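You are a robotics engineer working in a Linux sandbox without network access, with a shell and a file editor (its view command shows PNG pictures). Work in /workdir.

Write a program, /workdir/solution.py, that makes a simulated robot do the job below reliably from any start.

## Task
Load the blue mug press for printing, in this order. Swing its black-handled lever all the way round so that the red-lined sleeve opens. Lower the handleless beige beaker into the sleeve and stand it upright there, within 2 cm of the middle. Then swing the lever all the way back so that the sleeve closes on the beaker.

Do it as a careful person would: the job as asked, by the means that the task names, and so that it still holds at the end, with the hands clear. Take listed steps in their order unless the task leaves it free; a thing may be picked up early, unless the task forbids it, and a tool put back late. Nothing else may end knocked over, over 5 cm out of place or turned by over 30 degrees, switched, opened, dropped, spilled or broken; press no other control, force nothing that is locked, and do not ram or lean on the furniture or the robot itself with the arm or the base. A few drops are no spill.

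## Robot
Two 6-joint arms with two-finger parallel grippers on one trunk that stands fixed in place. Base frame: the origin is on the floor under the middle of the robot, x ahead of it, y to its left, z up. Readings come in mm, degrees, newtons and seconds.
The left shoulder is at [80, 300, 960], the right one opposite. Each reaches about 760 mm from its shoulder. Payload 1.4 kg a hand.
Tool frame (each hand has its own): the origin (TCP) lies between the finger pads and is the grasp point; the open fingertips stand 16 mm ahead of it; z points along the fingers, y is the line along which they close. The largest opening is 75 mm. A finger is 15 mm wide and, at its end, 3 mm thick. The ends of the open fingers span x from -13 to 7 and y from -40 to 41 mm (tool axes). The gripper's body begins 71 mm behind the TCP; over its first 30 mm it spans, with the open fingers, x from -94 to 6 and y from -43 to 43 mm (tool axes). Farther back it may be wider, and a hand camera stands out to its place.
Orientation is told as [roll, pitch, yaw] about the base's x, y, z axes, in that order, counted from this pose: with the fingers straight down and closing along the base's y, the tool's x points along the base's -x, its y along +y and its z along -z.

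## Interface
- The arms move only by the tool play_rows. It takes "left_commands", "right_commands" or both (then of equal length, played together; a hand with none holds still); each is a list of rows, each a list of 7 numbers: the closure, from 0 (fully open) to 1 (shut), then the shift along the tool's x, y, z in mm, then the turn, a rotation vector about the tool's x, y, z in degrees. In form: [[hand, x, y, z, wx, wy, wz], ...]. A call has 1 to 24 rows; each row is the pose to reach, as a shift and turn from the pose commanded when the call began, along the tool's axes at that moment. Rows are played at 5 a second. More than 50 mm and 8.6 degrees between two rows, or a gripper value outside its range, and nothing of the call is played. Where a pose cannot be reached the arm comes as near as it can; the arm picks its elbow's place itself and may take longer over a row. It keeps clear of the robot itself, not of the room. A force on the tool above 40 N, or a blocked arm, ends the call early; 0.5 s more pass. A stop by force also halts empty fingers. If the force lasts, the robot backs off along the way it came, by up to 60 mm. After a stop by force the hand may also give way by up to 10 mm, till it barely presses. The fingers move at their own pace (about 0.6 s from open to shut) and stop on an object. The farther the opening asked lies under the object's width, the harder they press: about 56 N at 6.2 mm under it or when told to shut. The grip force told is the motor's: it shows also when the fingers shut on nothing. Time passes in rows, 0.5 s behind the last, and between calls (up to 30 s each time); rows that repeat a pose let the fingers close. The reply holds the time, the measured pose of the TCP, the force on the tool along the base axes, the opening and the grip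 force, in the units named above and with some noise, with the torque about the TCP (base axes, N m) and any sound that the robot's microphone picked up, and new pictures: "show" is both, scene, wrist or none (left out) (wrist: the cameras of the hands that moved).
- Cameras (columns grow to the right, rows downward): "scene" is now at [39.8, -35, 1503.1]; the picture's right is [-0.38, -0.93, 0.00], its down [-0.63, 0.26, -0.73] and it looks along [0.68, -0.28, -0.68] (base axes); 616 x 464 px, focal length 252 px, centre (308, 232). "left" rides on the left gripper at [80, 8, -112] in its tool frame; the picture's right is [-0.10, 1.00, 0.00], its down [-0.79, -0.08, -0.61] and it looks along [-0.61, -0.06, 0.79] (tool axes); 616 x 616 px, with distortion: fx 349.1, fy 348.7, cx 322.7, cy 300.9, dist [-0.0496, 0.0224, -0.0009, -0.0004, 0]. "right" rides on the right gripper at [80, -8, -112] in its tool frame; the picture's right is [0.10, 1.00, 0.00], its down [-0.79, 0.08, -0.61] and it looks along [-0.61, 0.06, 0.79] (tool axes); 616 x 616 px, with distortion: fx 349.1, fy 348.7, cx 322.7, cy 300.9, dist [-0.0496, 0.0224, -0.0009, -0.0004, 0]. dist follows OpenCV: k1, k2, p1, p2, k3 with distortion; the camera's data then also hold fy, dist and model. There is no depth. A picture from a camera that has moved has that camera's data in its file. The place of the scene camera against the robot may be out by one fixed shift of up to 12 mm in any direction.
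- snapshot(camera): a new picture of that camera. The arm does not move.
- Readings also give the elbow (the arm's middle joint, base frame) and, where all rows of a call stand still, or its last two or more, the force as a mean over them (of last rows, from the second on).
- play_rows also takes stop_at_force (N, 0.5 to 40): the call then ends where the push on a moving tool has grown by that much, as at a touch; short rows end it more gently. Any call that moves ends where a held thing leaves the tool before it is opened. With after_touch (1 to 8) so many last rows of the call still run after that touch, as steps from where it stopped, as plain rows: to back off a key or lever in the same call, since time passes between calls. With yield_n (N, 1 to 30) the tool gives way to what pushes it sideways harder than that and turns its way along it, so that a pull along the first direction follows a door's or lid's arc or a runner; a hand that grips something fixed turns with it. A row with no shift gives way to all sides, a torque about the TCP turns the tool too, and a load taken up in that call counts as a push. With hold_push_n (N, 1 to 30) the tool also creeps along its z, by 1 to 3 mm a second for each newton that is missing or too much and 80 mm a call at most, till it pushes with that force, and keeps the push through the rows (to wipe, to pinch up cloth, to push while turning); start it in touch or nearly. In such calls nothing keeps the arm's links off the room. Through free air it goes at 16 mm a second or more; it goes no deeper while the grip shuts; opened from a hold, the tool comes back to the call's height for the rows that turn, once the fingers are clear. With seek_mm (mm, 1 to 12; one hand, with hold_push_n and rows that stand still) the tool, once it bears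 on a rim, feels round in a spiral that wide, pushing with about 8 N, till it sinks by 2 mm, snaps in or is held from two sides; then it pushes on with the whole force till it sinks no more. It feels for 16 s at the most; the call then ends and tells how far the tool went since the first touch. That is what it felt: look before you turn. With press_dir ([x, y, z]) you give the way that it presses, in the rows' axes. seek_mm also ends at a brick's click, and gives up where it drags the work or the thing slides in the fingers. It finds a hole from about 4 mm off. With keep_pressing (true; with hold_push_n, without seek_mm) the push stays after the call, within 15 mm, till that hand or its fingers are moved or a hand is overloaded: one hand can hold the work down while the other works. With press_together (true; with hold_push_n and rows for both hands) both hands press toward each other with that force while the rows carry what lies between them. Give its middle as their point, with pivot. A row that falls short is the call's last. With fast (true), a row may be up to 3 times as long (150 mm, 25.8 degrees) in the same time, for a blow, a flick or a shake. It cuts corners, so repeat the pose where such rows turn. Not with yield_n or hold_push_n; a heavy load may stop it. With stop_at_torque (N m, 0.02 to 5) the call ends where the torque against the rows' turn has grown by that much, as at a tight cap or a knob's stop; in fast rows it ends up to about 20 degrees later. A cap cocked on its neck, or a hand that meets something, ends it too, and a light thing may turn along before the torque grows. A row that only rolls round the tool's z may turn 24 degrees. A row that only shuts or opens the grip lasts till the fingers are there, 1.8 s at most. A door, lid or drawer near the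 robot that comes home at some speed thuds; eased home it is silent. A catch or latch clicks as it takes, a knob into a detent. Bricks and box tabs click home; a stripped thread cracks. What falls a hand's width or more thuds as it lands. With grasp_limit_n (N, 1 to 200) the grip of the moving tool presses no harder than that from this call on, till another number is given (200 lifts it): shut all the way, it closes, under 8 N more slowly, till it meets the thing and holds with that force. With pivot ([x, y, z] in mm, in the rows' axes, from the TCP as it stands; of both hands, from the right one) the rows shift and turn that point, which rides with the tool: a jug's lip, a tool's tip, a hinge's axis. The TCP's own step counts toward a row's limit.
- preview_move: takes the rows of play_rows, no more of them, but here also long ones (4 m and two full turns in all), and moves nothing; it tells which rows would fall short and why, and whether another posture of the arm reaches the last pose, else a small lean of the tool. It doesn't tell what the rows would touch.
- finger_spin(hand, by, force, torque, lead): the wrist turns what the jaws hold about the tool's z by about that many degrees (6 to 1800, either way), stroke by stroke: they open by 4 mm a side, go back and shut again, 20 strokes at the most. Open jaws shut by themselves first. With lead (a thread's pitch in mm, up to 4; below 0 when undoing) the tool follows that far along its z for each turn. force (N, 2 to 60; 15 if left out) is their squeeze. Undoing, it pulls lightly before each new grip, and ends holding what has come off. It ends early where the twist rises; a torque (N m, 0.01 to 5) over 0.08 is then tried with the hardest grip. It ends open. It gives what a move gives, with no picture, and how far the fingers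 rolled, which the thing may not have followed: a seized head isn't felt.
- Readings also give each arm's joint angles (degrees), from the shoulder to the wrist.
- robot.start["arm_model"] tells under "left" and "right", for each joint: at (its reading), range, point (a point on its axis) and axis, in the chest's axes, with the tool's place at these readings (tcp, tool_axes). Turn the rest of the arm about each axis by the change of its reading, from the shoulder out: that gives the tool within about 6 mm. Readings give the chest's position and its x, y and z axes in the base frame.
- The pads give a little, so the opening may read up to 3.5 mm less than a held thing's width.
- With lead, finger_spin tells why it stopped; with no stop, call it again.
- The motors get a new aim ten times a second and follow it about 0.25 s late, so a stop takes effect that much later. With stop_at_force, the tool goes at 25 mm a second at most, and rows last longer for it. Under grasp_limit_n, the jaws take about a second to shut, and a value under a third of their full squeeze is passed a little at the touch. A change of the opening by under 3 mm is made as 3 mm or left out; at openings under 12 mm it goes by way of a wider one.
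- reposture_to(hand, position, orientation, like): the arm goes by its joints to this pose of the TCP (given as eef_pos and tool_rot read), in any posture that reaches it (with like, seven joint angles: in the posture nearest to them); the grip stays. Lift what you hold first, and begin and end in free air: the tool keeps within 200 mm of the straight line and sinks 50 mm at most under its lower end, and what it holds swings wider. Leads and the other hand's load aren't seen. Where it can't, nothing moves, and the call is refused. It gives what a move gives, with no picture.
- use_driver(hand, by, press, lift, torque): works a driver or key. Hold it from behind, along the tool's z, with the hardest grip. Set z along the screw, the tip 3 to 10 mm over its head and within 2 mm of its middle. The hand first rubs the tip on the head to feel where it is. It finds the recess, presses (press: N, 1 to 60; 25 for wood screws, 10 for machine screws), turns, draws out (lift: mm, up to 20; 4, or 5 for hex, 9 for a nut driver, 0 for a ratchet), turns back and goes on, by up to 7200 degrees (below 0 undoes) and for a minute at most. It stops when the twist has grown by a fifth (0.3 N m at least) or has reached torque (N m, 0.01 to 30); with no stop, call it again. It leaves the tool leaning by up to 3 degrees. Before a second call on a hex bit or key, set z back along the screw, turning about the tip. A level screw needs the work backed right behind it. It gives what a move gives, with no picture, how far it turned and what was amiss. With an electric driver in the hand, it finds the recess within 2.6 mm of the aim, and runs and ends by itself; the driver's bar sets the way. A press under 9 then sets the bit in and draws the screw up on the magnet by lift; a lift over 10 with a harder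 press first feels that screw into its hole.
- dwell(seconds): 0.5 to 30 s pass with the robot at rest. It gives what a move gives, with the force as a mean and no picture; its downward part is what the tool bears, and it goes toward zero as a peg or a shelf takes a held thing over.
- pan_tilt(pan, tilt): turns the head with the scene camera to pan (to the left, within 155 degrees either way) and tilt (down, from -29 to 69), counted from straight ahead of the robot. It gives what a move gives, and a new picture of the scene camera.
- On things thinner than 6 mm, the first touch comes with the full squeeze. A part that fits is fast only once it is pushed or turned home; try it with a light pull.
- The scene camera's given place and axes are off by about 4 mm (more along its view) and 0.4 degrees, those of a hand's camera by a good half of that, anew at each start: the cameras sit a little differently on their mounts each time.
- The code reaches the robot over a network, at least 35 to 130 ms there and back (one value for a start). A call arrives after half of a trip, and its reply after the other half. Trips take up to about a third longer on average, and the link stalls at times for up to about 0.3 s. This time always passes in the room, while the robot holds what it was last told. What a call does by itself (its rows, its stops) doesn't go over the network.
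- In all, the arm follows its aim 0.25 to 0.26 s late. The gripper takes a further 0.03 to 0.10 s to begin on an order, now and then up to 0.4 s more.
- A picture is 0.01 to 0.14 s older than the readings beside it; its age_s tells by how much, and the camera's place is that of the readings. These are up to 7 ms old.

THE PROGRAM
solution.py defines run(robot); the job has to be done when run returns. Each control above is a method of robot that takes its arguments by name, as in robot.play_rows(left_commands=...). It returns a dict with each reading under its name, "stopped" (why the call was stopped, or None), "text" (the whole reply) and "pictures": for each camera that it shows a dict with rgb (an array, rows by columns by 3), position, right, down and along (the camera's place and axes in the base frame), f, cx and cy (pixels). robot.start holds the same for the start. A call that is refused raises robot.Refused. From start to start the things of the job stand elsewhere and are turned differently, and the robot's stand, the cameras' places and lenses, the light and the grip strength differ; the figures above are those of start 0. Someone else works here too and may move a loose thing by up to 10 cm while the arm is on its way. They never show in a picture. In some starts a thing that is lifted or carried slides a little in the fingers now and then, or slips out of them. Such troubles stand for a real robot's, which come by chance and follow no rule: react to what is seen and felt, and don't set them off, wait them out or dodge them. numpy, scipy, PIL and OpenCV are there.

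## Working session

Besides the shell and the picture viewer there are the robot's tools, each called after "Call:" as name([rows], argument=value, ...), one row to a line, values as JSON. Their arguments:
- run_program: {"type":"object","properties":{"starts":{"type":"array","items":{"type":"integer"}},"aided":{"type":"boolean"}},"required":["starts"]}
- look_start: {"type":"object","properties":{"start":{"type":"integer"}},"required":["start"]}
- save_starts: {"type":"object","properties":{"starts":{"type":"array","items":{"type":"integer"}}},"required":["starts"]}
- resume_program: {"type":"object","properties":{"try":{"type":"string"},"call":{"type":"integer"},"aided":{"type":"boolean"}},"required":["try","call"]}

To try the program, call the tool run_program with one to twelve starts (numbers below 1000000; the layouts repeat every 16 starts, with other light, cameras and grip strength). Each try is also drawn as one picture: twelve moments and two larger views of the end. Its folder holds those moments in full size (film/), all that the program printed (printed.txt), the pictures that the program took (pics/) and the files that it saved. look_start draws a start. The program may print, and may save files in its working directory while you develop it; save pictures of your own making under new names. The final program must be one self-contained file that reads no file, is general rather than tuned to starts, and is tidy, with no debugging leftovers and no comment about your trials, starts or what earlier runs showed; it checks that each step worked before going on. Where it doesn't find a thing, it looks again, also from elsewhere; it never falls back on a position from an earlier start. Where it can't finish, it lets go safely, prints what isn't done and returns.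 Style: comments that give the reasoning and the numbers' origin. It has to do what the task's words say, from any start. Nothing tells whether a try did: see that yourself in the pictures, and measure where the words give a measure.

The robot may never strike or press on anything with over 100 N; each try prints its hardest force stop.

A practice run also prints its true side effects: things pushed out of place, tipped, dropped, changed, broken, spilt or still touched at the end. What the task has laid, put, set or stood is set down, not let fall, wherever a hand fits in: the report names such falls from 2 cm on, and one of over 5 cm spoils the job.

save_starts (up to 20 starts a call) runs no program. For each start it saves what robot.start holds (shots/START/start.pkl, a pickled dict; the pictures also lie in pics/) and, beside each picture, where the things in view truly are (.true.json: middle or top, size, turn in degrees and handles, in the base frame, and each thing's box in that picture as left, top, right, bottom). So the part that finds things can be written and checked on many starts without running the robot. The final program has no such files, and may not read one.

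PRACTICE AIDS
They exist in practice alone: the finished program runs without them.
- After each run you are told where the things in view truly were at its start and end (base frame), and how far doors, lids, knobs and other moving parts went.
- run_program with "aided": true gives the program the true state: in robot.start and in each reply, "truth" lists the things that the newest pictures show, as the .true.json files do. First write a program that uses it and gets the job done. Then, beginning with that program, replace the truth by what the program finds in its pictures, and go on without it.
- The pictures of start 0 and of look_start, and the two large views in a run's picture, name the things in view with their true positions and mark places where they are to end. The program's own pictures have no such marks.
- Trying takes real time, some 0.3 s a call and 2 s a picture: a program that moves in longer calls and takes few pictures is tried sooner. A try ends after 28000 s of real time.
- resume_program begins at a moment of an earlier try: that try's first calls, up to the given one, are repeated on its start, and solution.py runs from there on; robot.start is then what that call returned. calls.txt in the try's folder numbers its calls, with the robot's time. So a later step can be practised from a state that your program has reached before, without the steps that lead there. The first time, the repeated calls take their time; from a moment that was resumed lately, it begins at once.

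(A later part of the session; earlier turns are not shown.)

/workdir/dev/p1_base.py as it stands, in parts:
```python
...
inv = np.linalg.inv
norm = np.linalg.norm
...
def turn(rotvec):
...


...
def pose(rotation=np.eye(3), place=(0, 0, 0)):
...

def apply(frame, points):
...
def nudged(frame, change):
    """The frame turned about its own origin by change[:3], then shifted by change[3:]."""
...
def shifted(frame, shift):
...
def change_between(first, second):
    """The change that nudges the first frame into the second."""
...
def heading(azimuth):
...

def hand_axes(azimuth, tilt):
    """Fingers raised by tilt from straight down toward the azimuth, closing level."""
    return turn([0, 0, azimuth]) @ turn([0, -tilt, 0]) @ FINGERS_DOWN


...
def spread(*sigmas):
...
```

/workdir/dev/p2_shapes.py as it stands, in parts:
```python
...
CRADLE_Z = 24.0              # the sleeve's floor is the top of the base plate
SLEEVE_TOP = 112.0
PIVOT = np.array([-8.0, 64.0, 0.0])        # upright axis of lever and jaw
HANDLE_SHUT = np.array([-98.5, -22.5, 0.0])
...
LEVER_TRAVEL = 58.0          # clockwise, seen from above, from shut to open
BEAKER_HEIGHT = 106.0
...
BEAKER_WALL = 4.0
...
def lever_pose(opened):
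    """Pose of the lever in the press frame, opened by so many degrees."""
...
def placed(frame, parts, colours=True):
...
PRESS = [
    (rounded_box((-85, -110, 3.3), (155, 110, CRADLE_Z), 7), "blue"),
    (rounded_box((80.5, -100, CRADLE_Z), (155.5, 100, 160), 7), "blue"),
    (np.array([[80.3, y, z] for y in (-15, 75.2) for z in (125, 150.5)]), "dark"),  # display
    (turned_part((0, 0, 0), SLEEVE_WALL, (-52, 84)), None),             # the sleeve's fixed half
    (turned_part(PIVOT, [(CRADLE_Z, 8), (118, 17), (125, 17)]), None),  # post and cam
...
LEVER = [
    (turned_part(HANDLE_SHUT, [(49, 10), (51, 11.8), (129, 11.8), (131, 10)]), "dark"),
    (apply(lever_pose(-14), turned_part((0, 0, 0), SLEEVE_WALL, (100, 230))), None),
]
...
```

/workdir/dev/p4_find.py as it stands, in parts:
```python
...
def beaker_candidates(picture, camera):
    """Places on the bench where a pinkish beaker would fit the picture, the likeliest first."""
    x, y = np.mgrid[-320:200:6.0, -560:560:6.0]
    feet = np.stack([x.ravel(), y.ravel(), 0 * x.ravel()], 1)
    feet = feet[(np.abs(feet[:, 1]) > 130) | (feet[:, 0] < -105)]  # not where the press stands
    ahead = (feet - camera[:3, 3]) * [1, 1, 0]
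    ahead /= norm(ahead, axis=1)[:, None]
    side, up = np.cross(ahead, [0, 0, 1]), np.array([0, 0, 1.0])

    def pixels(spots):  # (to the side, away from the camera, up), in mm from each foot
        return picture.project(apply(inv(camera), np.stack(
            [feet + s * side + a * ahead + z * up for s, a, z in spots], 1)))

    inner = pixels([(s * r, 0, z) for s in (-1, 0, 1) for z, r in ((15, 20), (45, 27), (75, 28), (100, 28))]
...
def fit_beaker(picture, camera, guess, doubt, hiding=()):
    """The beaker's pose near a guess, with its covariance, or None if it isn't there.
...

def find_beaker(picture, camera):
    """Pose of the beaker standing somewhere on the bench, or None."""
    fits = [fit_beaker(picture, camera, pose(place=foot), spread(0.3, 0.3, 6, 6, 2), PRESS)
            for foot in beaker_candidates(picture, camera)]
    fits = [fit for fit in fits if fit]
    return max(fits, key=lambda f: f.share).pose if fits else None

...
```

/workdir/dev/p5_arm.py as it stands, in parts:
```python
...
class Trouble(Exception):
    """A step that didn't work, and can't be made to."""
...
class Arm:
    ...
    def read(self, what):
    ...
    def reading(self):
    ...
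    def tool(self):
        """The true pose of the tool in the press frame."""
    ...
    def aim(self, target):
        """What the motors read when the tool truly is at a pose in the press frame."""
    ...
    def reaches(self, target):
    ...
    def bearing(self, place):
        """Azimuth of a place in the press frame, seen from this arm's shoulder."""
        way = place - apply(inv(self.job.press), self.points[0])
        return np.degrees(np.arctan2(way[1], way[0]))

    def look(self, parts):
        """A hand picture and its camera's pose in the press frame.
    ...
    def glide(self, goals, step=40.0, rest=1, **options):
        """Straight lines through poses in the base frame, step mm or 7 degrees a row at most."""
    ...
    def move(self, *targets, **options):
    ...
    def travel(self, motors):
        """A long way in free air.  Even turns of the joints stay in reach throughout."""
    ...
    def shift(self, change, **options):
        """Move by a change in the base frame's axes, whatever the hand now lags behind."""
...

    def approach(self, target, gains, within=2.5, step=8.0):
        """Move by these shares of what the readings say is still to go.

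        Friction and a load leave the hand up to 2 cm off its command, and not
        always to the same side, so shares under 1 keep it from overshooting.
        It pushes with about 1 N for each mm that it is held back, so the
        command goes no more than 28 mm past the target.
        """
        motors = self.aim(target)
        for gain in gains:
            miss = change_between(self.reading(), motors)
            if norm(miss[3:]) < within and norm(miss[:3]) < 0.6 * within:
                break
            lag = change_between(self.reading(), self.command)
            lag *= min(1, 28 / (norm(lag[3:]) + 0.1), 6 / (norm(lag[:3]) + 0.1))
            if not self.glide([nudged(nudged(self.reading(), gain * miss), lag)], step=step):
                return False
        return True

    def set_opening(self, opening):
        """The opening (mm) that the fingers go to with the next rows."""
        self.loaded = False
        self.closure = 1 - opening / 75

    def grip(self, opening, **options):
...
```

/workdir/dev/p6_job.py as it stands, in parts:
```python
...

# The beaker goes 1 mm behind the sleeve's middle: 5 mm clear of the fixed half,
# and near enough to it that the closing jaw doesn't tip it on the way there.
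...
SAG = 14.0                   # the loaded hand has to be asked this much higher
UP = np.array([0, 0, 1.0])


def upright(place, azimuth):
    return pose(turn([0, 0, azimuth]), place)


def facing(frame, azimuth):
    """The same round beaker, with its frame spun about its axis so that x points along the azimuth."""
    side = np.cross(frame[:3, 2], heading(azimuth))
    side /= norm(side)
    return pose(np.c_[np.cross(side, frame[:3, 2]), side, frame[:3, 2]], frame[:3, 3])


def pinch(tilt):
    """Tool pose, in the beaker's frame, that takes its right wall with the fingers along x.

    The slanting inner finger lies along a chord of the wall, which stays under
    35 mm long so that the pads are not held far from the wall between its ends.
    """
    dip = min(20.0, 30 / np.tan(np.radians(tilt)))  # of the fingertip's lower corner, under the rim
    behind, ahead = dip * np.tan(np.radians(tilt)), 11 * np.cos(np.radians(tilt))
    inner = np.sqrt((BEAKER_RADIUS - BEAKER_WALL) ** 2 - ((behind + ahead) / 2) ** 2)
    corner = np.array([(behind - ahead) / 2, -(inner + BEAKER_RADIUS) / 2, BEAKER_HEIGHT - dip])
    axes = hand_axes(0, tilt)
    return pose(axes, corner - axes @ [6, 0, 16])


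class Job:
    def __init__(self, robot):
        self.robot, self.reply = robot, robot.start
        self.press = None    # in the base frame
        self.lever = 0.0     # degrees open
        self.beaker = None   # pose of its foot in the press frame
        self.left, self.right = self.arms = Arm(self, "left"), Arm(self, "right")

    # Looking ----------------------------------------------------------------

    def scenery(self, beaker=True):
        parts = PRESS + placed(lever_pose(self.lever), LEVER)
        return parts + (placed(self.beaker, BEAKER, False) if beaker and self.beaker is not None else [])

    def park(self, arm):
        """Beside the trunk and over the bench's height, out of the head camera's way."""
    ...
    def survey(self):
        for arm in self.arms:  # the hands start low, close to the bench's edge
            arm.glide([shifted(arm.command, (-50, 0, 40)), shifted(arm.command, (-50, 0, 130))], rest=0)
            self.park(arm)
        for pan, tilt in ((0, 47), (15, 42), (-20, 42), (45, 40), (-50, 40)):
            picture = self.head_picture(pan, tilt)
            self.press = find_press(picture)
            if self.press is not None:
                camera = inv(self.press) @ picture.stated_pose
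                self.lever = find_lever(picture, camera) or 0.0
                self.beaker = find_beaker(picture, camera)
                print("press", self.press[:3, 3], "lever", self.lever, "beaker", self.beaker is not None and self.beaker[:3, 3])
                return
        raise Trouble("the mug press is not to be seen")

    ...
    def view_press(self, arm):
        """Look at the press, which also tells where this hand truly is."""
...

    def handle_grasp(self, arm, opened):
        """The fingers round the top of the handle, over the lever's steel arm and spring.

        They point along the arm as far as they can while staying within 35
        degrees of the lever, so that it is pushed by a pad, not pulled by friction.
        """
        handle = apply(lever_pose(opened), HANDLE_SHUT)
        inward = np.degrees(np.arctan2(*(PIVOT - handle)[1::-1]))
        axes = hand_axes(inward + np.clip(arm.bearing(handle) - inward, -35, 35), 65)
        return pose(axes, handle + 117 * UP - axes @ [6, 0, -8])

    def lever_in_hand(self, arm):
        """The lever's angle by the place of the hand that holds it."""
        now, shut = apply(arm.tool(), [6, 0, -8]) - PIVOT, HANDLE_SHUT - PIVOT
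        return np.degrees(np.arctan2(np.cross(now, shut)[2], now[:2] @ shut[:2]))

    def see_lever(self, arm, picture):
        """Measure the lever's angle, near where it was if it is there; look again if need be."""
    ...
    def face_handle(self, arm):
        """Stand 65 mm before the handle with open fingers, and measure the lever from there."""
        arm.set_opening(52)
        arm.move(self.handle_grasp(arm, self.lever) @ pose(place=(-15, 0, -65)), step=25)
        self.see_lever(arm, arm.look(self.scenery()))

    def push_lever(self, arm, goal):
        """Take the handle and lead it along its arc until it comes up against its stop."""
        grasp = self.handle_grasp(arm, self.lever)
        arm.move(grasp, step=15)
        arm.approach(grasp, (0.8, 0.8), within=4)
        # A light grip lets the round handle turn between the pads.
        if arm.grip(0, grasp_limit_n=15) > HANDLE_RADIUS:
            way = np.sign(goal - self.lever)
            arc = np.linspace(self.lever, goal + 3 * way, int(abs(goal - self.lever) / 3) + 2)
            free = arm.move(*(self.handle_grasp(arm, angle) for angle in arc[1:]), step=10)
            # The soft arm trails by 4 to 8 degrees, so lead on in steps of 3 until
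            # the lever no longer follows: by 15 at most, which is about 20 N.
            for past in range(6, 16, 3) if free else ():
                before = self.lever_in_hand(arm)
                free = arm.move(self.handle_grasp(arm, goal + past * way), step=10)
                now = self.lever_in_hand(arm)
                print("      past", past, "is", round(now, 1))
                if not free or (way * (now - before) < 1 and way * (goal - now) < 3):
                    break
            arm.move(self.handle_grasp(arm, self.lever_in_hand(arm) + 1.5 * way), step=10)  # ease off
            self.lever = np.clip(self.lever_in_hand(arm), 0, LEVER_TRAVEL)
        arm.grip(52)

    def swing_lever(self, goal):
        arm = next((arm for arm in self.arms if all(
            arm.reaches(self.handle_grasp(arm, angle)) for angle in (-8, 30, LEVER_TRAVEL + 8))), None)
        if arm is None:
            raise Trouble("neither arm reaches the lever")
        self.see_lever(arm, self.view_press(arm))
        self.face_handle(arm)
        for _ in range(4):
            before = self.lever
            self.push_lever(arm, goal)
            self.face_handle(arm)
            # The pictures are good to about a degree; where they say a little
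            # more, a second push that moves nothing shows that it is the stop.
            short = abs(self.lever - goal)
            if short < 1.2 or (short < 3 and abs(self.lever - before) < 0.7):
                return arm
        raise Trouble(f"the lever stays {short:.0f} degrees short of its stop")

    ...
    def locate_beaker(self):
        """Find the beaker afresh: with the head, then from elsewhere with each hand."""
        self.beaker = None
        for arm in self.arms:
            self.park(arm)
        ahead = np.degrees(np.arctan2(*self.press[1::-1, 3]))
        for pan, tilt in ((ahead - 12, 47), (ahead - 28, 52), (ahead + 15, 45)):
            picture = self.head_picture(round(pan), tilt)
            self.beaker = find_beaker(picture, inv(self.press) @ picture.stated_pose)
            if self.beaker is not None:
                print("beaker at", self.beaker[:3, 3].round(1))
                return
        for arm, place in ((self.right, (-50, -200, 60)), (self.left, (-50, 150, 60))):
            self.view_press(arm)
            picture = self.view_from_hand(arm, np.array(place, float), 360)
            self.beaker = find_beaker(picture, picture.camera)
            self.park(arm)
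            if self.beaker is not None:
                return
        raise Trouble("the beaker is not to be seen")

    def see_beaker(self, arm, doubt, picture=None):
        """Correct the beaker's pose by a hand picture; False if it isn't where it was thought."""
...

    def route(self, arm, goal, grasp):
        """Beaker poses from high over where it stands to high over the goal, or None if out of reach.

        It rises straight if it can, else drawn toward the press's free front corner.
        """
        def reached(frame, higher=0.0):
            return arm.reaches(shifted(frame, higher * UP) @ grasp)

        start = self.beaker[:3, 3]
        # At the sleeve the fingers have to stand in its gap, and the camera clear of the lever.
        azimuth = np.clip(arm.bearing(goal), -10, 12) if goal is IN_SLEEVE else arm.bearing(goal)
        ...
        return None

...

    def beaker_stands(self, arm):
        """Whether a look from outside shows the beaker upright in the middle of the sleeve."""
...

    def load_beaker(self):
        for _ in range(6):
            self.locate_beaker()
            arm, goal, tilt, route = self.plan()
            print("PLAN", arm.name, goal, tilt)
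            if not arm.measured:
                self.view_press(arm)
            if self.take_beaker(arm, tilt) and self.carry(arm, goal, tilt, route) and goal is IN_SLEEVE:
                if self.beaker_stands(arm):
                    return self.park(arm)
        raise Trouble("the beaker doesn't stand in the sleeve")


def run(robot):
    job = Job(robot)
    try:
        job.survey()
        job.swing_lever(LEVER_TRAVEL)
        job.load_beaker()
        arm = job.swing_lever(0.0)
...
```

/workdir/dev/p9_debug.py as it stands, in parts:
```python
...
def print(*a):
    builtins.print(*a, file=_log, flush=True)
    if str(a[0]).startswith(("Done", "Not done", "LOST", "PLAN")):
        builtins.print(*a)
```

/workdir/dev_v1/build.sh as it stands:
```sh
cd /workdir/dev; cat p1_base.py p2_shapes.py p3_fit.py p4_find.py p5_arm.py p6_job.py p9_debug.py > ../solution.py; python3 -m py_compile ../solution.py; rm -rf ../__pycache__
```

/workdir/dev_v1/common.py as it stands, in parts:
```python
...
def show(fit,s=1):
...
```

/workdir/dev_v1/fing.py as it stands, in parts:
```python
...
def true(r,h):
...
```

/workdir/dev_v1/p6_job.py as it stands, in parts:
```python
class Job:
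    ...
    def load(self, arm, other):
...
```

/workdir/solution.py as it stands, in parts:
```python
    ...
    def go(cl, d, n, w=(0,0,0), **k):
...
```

```bash
cd /workdir; cp -r dev dev_v2; cd dev; python3 - <<'E'
s=open('p6_job.py').read()

a=s.index('# The beaker goes 1 mm behind'); b=s.index('def upright(')
s=s[:a]+'''UP = np.array([0, 0, 1.0])

# Places for the beaker's foot, in the press frame.  It ends 1 mm behind the
# sleeve's middle: 5 mm clear of the fixed half, and near enough to it that the
# closing jaw doesn't tip it on the way there.
IN_SLEEVE = np.array([1.0, 0.0, CRADLE_Z])
OVER_SLEEVE = np.array([-25.0, -8.0, SLEEVE_TOP + 8])  # the open halves are both 17 mm off
BESIDE_PRESS = np.array([-100.0, -160.0, 0.0])         # by the base plate's free front corner

LOW = 24.0   # carrying height: clear of the bench, and a beaker that slips lands standing
SAG = 14.0   # the loaded hand has to be asked this much higher
FINGERTIP = np.array([6.0, 0.0, 16.0])  # its lower corner, in tool axes


'''+s[b:]

a=s.index('def pinch('); b=s.index('class Job:')
s=s[:a]+'''def pinch(tilt):
    """Tool pose, in the beaker's frame, that takes its right wall with the fingers along x.

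    The slanting inner finger lies along a chord of the wall, 33 mm from the
    axis.  It dips in as deep as it can, up to 21 mm, with a chord of 33 mm:
    a longer one would hold the pads away from the wall between its ends.
    """
    ahead = 11 * np.cos(np.radians(tilt))  # of the fingertip's upper corner
    dip = min(21.0, (33 - ahead) / np.tan(np.radians(tilt)))
    behind = dip * np.tan(np.radians(tilt))
    axes = hand_axes(0, tilt)
    return pose(axes, [(behind - ahead) / 2, -33, BEAKER_HEIGHT - dip] - axes @ FINGERTIP)


def near_sleeve(place):
    return norm(place[:2] - OVER_SLEEVE[:2]) < 90


'''+s[b:]

s=s.replace('''    def scenery(self, beaker=True):
        parts = PRESS + placed(lever_pose(self.lever), LEVER)
''','''    def scenery(self, lever=True, beaker=True):
        """What a picture should show.  The beaker, and a lever yet to be measured, only hide things."""
        parts = PRESS + placed(lever_pose(self.lever), LEVER, colours=lever)
''')
s=s.replace("self.beaker = find_beaker(picture, camera)","self.beaker = find_beaker(picture, camera, self.scenery())")
s=s.replace("find_beaker(picture, inv(self.press) @ picture.stated_pose)","find_beaker(picture, inv(self.press) @ picture.stated_pose, self.scenery())")
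s=s.replace("find_beaker(picture, picture.camera)","find_beaker(picture, picture.camera, self.scenery())")

a=s.index('    def handle_grasp('); b=s.index('    def lever_in_hand(')
s=s[:a]+'''    def handle_grasp(self, arm, opened):
        """The fingers round the top of the handle, over the lever's steel arm and spring.

        They point along the arm as far as they can while staying within 35
        degrees of the lever, so that it is pushed by a pad, not pulled by friction.
        Angles past the stops lie straight on along the tangent.
        """
        within = np.clip(opened, 0, LEVER_TRAVEL)
        handle = apply(lever_pose(within), HANDLE_SHUT)
        inward = np.degrees(np.arctan2(*(PIVOT - handle)[1::-1]))
        axes = hand_axes(inward + np.clip(arm.bearing(handle) - inward, -35, 35), 65)
        handle += np.radians(opened - within) * np.cross(handle - PIVOT, UP)
        return pose(axes, handle + 117 * UP - axes @ [6, 0, -8])

'''+s[b:]
s=s.replace("self.see_lever(arm, arm.look(self.scenery()))","self.see_lever(arm, arm.look(self.scenery(lever=False)))")

a=s.index("            # The soft arm trails by 4 to 8"); b=s.index("            arm.move(self.handle_grasp(arm, self.lever_in_hand(arm) + 1.5")
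s=s[:a]+'''            # The soft arm trails by 4 to 8 degrees and the jaw's spring takes about
            # 10 N, so lead on until the lever stands still under 16 N.
            for past in range(6, 25, 3) if free else ():
                before = self.lever_in_hand(arm)
                free = arm.move(self.handle_grasp(arm, goal + past * way), step=10)
                stands = way * (self.lever_in_hand(arm) - before) < 0.8
                print("      past", past, "is", round(self.lever_in_hand(arm), 1), "F", round(norm(arm.read("wrist_force")[:2]), 1))
                if not free or (stands and past >= 12 and norm(arm.read("wrist_force")[:2]) > 16):
                    break
'''+s[b:]

a=s.index('    def swing_lever('); b=s.index('        self.see_lever(arm, self.view_press(arm))')
s=s[:a]+'''    def swing_lever(self, goal):
        way = 1 if goal else -1
        able = [arm for past in (24, 16, 8) for arm in self.arms if all(
            arm.reaches(self.handle_grasp(arm, angle)) for angle in (0, 30, LEVER_TRAVEL, goal + past * way))]
        if not able:
            raise Trouble("neither arm reaches the lever")
        arm = able[0]
        print("LEVER", arm.name)
'''+s[b:]
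s=s.replace("if short < 1.2 or (short < 3 and abs(self.lever - before) < 0.7):","if short < 1.5 or (short < 3.5 and abs(self.lever - before) < 1):")

a=s.index('    def route('); b=s.index('    def beaker_stands(')
s=s[:a]+'''    def stance(self, arm, place):
        """The upright beaker at a place, its x turned the way that this arm's fingers point there."""
        if near_sleeve(place):  # the fingers stand in its gap, and the camera clears the lever
            return upright(place, np.clip(arm.bearing(place), -10, 10))
        return upright(place, arm.bearing(place) - 13)  # a hand at the right wall reaches farthest so

    def route(self, goal):
        """The legs of a carry: places for the beaker's foot, and the mm a row to go there.

        It travels low, drawn out to the bench's free front first, and is only
        raised at the press, to be lowered into the sleeve from above.
        """
        start = self.beaker[:3, 3]
        legs = [([start + LOW * UP], 8)]
        if goal is BESIDE_PRESS or start[1] < BESIDE_PRESS[1] - 20:
            legs.append(([np.array([min(start[0], -60), start[1], LOW]), BESIDE_PRESS + LOW * UP], 15))
        if goal is IN_SLEEVE and norm(start[:2] - OVER_SLEEVE[:2]) > 40:
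            away = (legs[-1][0][-1] - OVER_SLEEVE) * [1, 1, 0]
            legs.append(([OVER_SLEEVE + away * min(1, 100 / norm(away)), OVER_SLEEVE], 20))
            legs.append(([OVER_SLEEVE - 65 * UP, IN_SLEEVE + 14 * UP], 12))
        return legs

    def hand_for(self, arm, place, hold, most=16):
        """Tool pose for the held beaker at a place, leaned back as far as the reach asks, or None."""
        for back in range(0, most + 1, 2):
            hand = self.stance(arm, place) @ pose(turn([0, -back, 0])) @ inv(hold)
            if arm.reaches(shifted(hand, SAG * UP)):
                return hand
        return None

    def plan(self):
        """Arm, goal and hand tilt for the next carry; the steeper the hand, the deeper its pinch.

        What no arm brings to the sleeve with a good pinch is first stood beside the press.
        """
        goals = [(IN_SLEEVE, range(48, 63, 2)), (BESIDE_PRESS, range(48, 75, 2)), (IN_SLEEVE, range(64, 75, 2))]
        for goal, tilts in goals:
            places = [place for leg, _ in self.route(goal) for place in leg] + [goal + LOW * UP]
            for tilt in tilts if goal is IN_SLEEVE or norm(self.beaker[:3, 3] - goal) > 30 else ():
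                for arm in (self.right, self.left):
                    # It has to be upright where it is taken and put down, not where it is high.
                    if all(self.hand_for(arm, place, inv(pinch(tilt)), 8 * (place[2] > 2 * LOW + 5)) is not None
                           for place in places):
                        return arm, goal, tilt
        raise Trouble("neither arm reaches the beaker")

    def take_beaker(self, arm, tilt):
        """Pinch the beaker's wall, looking on the way because it may have been moved."""
        azimuth = azimuth_of(self.stance(arm, self.beaker[:3, 3])[:3, 0])

        def grasp(higher=0.0, back=0.0, turned=0.0):
            return shifted(facing(self.beaker, azimuth + turned) @ pinch(tilt),
                           higher * UP - back * heading(azimuth))

        def shut(turned):
            """The opening of the fingers once shut on the wall; 0 if it isn't between them."""
            if not self.see_beaker(arm, spread(1.5, 1.5, 3, 3, 3)):
                return 0.0
            miss = change_between(arm.tool(), grasp(turned=turned))
            print("   pinch miss", miss.round(1))
            if norm(miss[3:]) > 8:
                return 0.0
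            arm.approach(grasp(turned=turned), (0.8, 0.8))
            return arm.grip(0, grasp_limit_n=200)

        width = 0.0
        arm.set_opening(28)
        arm.travel(arm.aim(grasp(60, 60)))
        if self.see_beaker(arm, spread(1.5, 1.5, 8, 8, 5)):
            arm.move(grasp(36), step=20)
            if self.see_beaker(arm, spread(1.5, 1.5, 4, 4, 3)):
                arm.approach(grasp(36), (0.8, 0.8), within=6)
                arm.approach(grasp(1), (0.45, 0.55, 0.65, 0.7, 0.8, 0.8))
                width = shut(0)
        # Fingers that stay wider apart than the wall is thick are wedged on it
        # and creep.  They lie flat a little farther round.
        if width > BEAKER_WALL + 2 and not near_sleeve(self.beaker[:3, 3]) and arm.reaches(grasp(8, turned=27)):
            print("   wedged", width)
            arm.grip(28)
            arm.approach(grasp(1, turned=27), (1, 0.8, 0.8))
            width = shut(27)
        arm.loaded = width > 1
        return arm.loaded

    def still_holds(self, arm, hold):
        """Whether the fingers feel the wall; if so, see how the beaker now sits in them."""
        self.beaker = arm.tool() @ hold
        if arm.read("grip_width") < 1:
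            return False
        picture = arm.look(self.scenery())
        if not self.see_beaker(arm, spread(3, 3, 3, 3, 3), picture):
            self.see_beaker(arm, spread(10, 10, 8, 8, 8), picture)
        print("   hold", change_between(pinch(self.tilt), inv(self.beaker) @ arm.tool()).round(1))
        return True

    def set_down(self, arm, target):
        """Lower the beaker in steps of 3 mm, steering it to the target, until it no longer sinks."""
        hold = inv(arm.tool()) @ self.beaker
        heights = [self.beaker[2, 3]]
        for _ in range(30):
            above = heights[-1] - target[2, 3]
            steer = 0.5 * change_between(arm.tool(), target @ inv(hold)) * (above > 5)
            arm.shift(np.r_[np.clip(steer[:3], -1, 1), np.clip(steer[3:5], -4, 4), -3 if above < 20 else -6])
            self.beaker = arm.tool() @ hold
            heights.append(self.beaker[2, 3])
            if arm.read("grip_width") < 1 or (len(heights) > 3 and heights[-4] - heights[-1] < 2 and above < 14):
                break
        print("   heights", np.round(heights, 1))
        return arm.read("grip_width") >= 1

    def carry(self, arm, goal):
        """Bring the beaker to the goal and set it down.  False if it has to be taken anew."""
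        self.beaker = facing(self.beaker, azimuth_of(arm.tool()[:3, 2]))
        floor = self.beaker[2, 3]
        for places, step in self.route(goal):
            hold = inv(arm.tool()) @ self.beaker
            high = places[-1] is OVER_SLEEVE
            hands = [self.hand_for(arm, place, hold) for place in places]
            depth = BEAKER_HEIGHT - apply(inv(hold), FINGERTIP)[2]
            # A beaker that has slid toward the fingertips is not raised any further.
            if any(hand is None for hand in hands) or (high and depth < 9):
                print("REGRIP", depth)
                self.set_down(arm, upright(np.r_[self.beaker[:2, 3], floor], azimuth_of(self.beaker[:3, 0])))
                return False
            arm.follow(*hands, step=step)
            if high:  # no picture here, to keep this part short: the sleeve's gap is wide
                arm.approach(hands[-1], (0.8,), within=12)
                self.beaker = arm.tool() @ hold
            if arm.read("grip_width") < 1 or not (high or self.still_holds(arm, hold)):
                print("LOST")
                return False
        return self.set_down(arm, self.stance(arm, goal))

'''+s[b:]

a=s.index('    def load_beaker('); b=s.index('def run(')
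s=s[:a]+'''    def load_beaker(self):
        for _ in range(8):
            self.locate_beaker()
            arm, goal, tilt = self.plan()
            self.tilt = tilt
            print("PLAN", arm.name, goal, tilt)
            if not arm.measured:
                self.view_press(arm)
            put_down = self.take_beaker(arm, tilt) and self.carry(arm, goal)
            if put_down:
                self.still_holds(arm, inv(arm.tool()) @ self.beaker)
            arm.grip(22)
            arm.shift([0, 0, 0, 0, 0, 60], step=10)
            if put_down and goal is IN_SLEEVE and self.beaker_stands(arm):
                return self.park(arm)
        raise Trouble("the beaker doesn't stand in the sleeve")


'''+s[b:]
open('p6_job.py','w').write(s)

s=open('p1_base.py').read()
s=s.replace('''def hand_axes(''','''def azimuth_of(direction):
    return np.degrees(np.arctan2(direction[1], direction[0]))


def hand_axes(''')
open('p1_base.py','w').write(s)

s=open('p5_arm.py').read()
a=s.index('    def approach('); b=s.index('    def set_opening(')
s=s[:a]+'''    def lag(self):
        """How far the command lies beyond the hand: friction and a load make up to 2 cm.

        The arm pushes with about 1 N for each mm that it is held back, so no
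        more than 28 mm of this is ever made up for.
        """
        lag = change_between(self.reading(), self.command)
        return lag * min(1, 28 / (norm(lag[3:]) + 0.1), 6 / (norm(lag[:3]) + 0.1))

    def follow(self, *targets, **options):
        """Move through targets, with the command as far beyond each as it is beyond the hand now."""
        return self.glide([nudged(self.aim(target), self.lag()) for target in targets], **options)

    def approach(self, target, gains, within=2.5, step=8.0):
        """Move by these shares of what the readings say is still to go.

        The lag changes sides with the way of the joints, so shares under 1
        keep the hand from overshooting.
        """
        motors = self.aim(target)
        for gain in gains:
            miss = change_between(self.reading(), motors)
            if norm(miss[3:]) < within and norm(miss[:3]) < 0.6 * within:
                break
            if not self.glide([nudged(nudged(self.reading(), gain * miss), self.lag())], step=step):
                return False
        return True

'''+s[b:]
s=s.replace('''        way = place - apply(inv(self.job.press), self.points[0])
        return np.degrees(np.arctan2(way[1], way[0]))''','''        return azimuth_of(place - apply(inv(self.job.press), self.points[0]))''')
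open('p5_arm.py','w').write(s)

s=open('p4_find.py').read()
s=s.replace('''    feet = feet[(np.abs(feet[:, 1]) > 130) | (feet[:, 0] < -105)]  # not where the press stands
''','''    by_press = (np.abs(feet[:, 1]) < 115) & (feet[:, 0] > -90)
    feet[by_press, 2] = CRADLE_Z             # on its base plate,
    feet = feet[~by_press | (feet[:, 0] < 45)]  # but not where its housing stands
''')
s=s.replace("Places on the bench where","Places where")
a=s.index('def find_beaker(')
s=s[:a]+'''def find_beaker(picture, camera, press):
    """Pose of the beaker standing on the bench, on the press's plate or in its sleeve, or None."""
    feet = beaker_candidates(picture, camera) + [(0, 0, CRADLE_Z), (-20, 0, CRADLE_Z)]
    fits = [fit_beaker(picture, camera, pose(place=foot), spread(0.3, 0.3, 6, 6, 2), press) for foot in feet]
    fits = [fit for fit in fits if fit]
    return max(fits, key=lambda f: f.share).pose if fits else None

DEBUG = []
'''
open('p4_find.py','w').write(s)
E
sed -i 's/("Done", "Not done", "LOST", "PLAN")/("Done", "Not done", "LOST", "REGRIP")/' p9_debug.py
sh build.sh
cat > reach2.py <<'E'
exec(open('/workdir/dev/common.py').read())
exec(open('/workdir/dev/p5_arm.py').read())
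exec(open('/workdir/dev/p6_job.py').read())
import time
for s in range(16):
    class R: start=pickle.load(open(f'/workdir/shots/{s}/start.pkl','rb'))
    T={t['name']:t for c in ('scene','left','right') for t in json.load(open(f'/workdir/shots/{s}/pics/000_{c}.true.json'))['things']}
    job=Job(R); job.press=pose(place=np.add(T['mug press']['centre'],(-35,0,-80)))
    b=np.array(T['bisque beaker']['centre'])-job.press[:3,3]-[0,0,53]
    out=[]; t0=time.time()
    for p in [b]+[b+100*heading(a) for a in range(0,360,45)]+[BESIDE_PRESS+1,IN_SLEEVE+[3,3,0],np.array([-50,-70,24.])]:
        job.beaker=pose(place=p)
        try: a,g,t=job.plan(); out.append(f'{a.name[0]}{t}'+('*' if g is BESIDE_PRESS else ' '))
        except Trouble: out.append('----')
    print(s,job.press[:2,3],b[:2],' '.join(out),[''.join('01'[int(arm.reaches(job.handle_grasp(arm,a)))] for a in (-24,-16,-8,0,30,58,66,74,82)) for arm in job.arms], round((time.time()-t0)/12,2))
E
python3 reach2.py
```

```text
0 [598.   0.] [ -70. -220.] r50  r50  r50  r50  r50  r50  r50  r50  r50  r50  r52  r50  ['111111111', '111111111'] 0.23
1 [598. -50.] [ -38. -251.] r48  r48  r48  r48  r48  r48  r48  r48  r48  r48  r48  r48  ['011111111', '111111111'] 0.06
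2 [598.  50.] [-136. -293.] r56  r56  r56  l50  l50  l50  r56  r56  r56  l50  l50  l52  ['111111111', '111111111'] 0.66
3 [598.   0.] [-147. -224.] r50  r50  r50  r50  r50  r50  r50  r50  r50  r50  r52  r50  ['111111111', '111111111'] 0.24
4 [598.  50.] [ -66. -213.] r56  r56  r56  l50  l50  l50  r56  r56  r56  l50  l50  l52  ['111111111', '111111111'] 0.67
5 [648. 150.] [ -88. -286.] l58  r48* l62  l50  l50  l50  l58  r48* r48* l50  l50  l50  ['111111111', '111110000'] 1.05
6 [598.  50.] [ -50. -257.] r56  r56  r56  l52  l50  l52  r56  r56  r56  l50  l50  l52  ['111111111', '111111111'] 0.67
7 [648. 150.] [ -76. -291.] l60  r50* r50* l50  l50  l50  l60  r48* r48* l50  l50  l50  ['111111111', '111110000'] 1.07Traceback (most recent call last):
  File "/workdir/dev/reach2.py", line 8, in <module>
    job=Job(R); job.press=pose(place=np.add(T['mug press']['centre'],(-35,0,-80)))
                                            ~^^^^^^^^^^^^^
KeyError: 'mug press'
```

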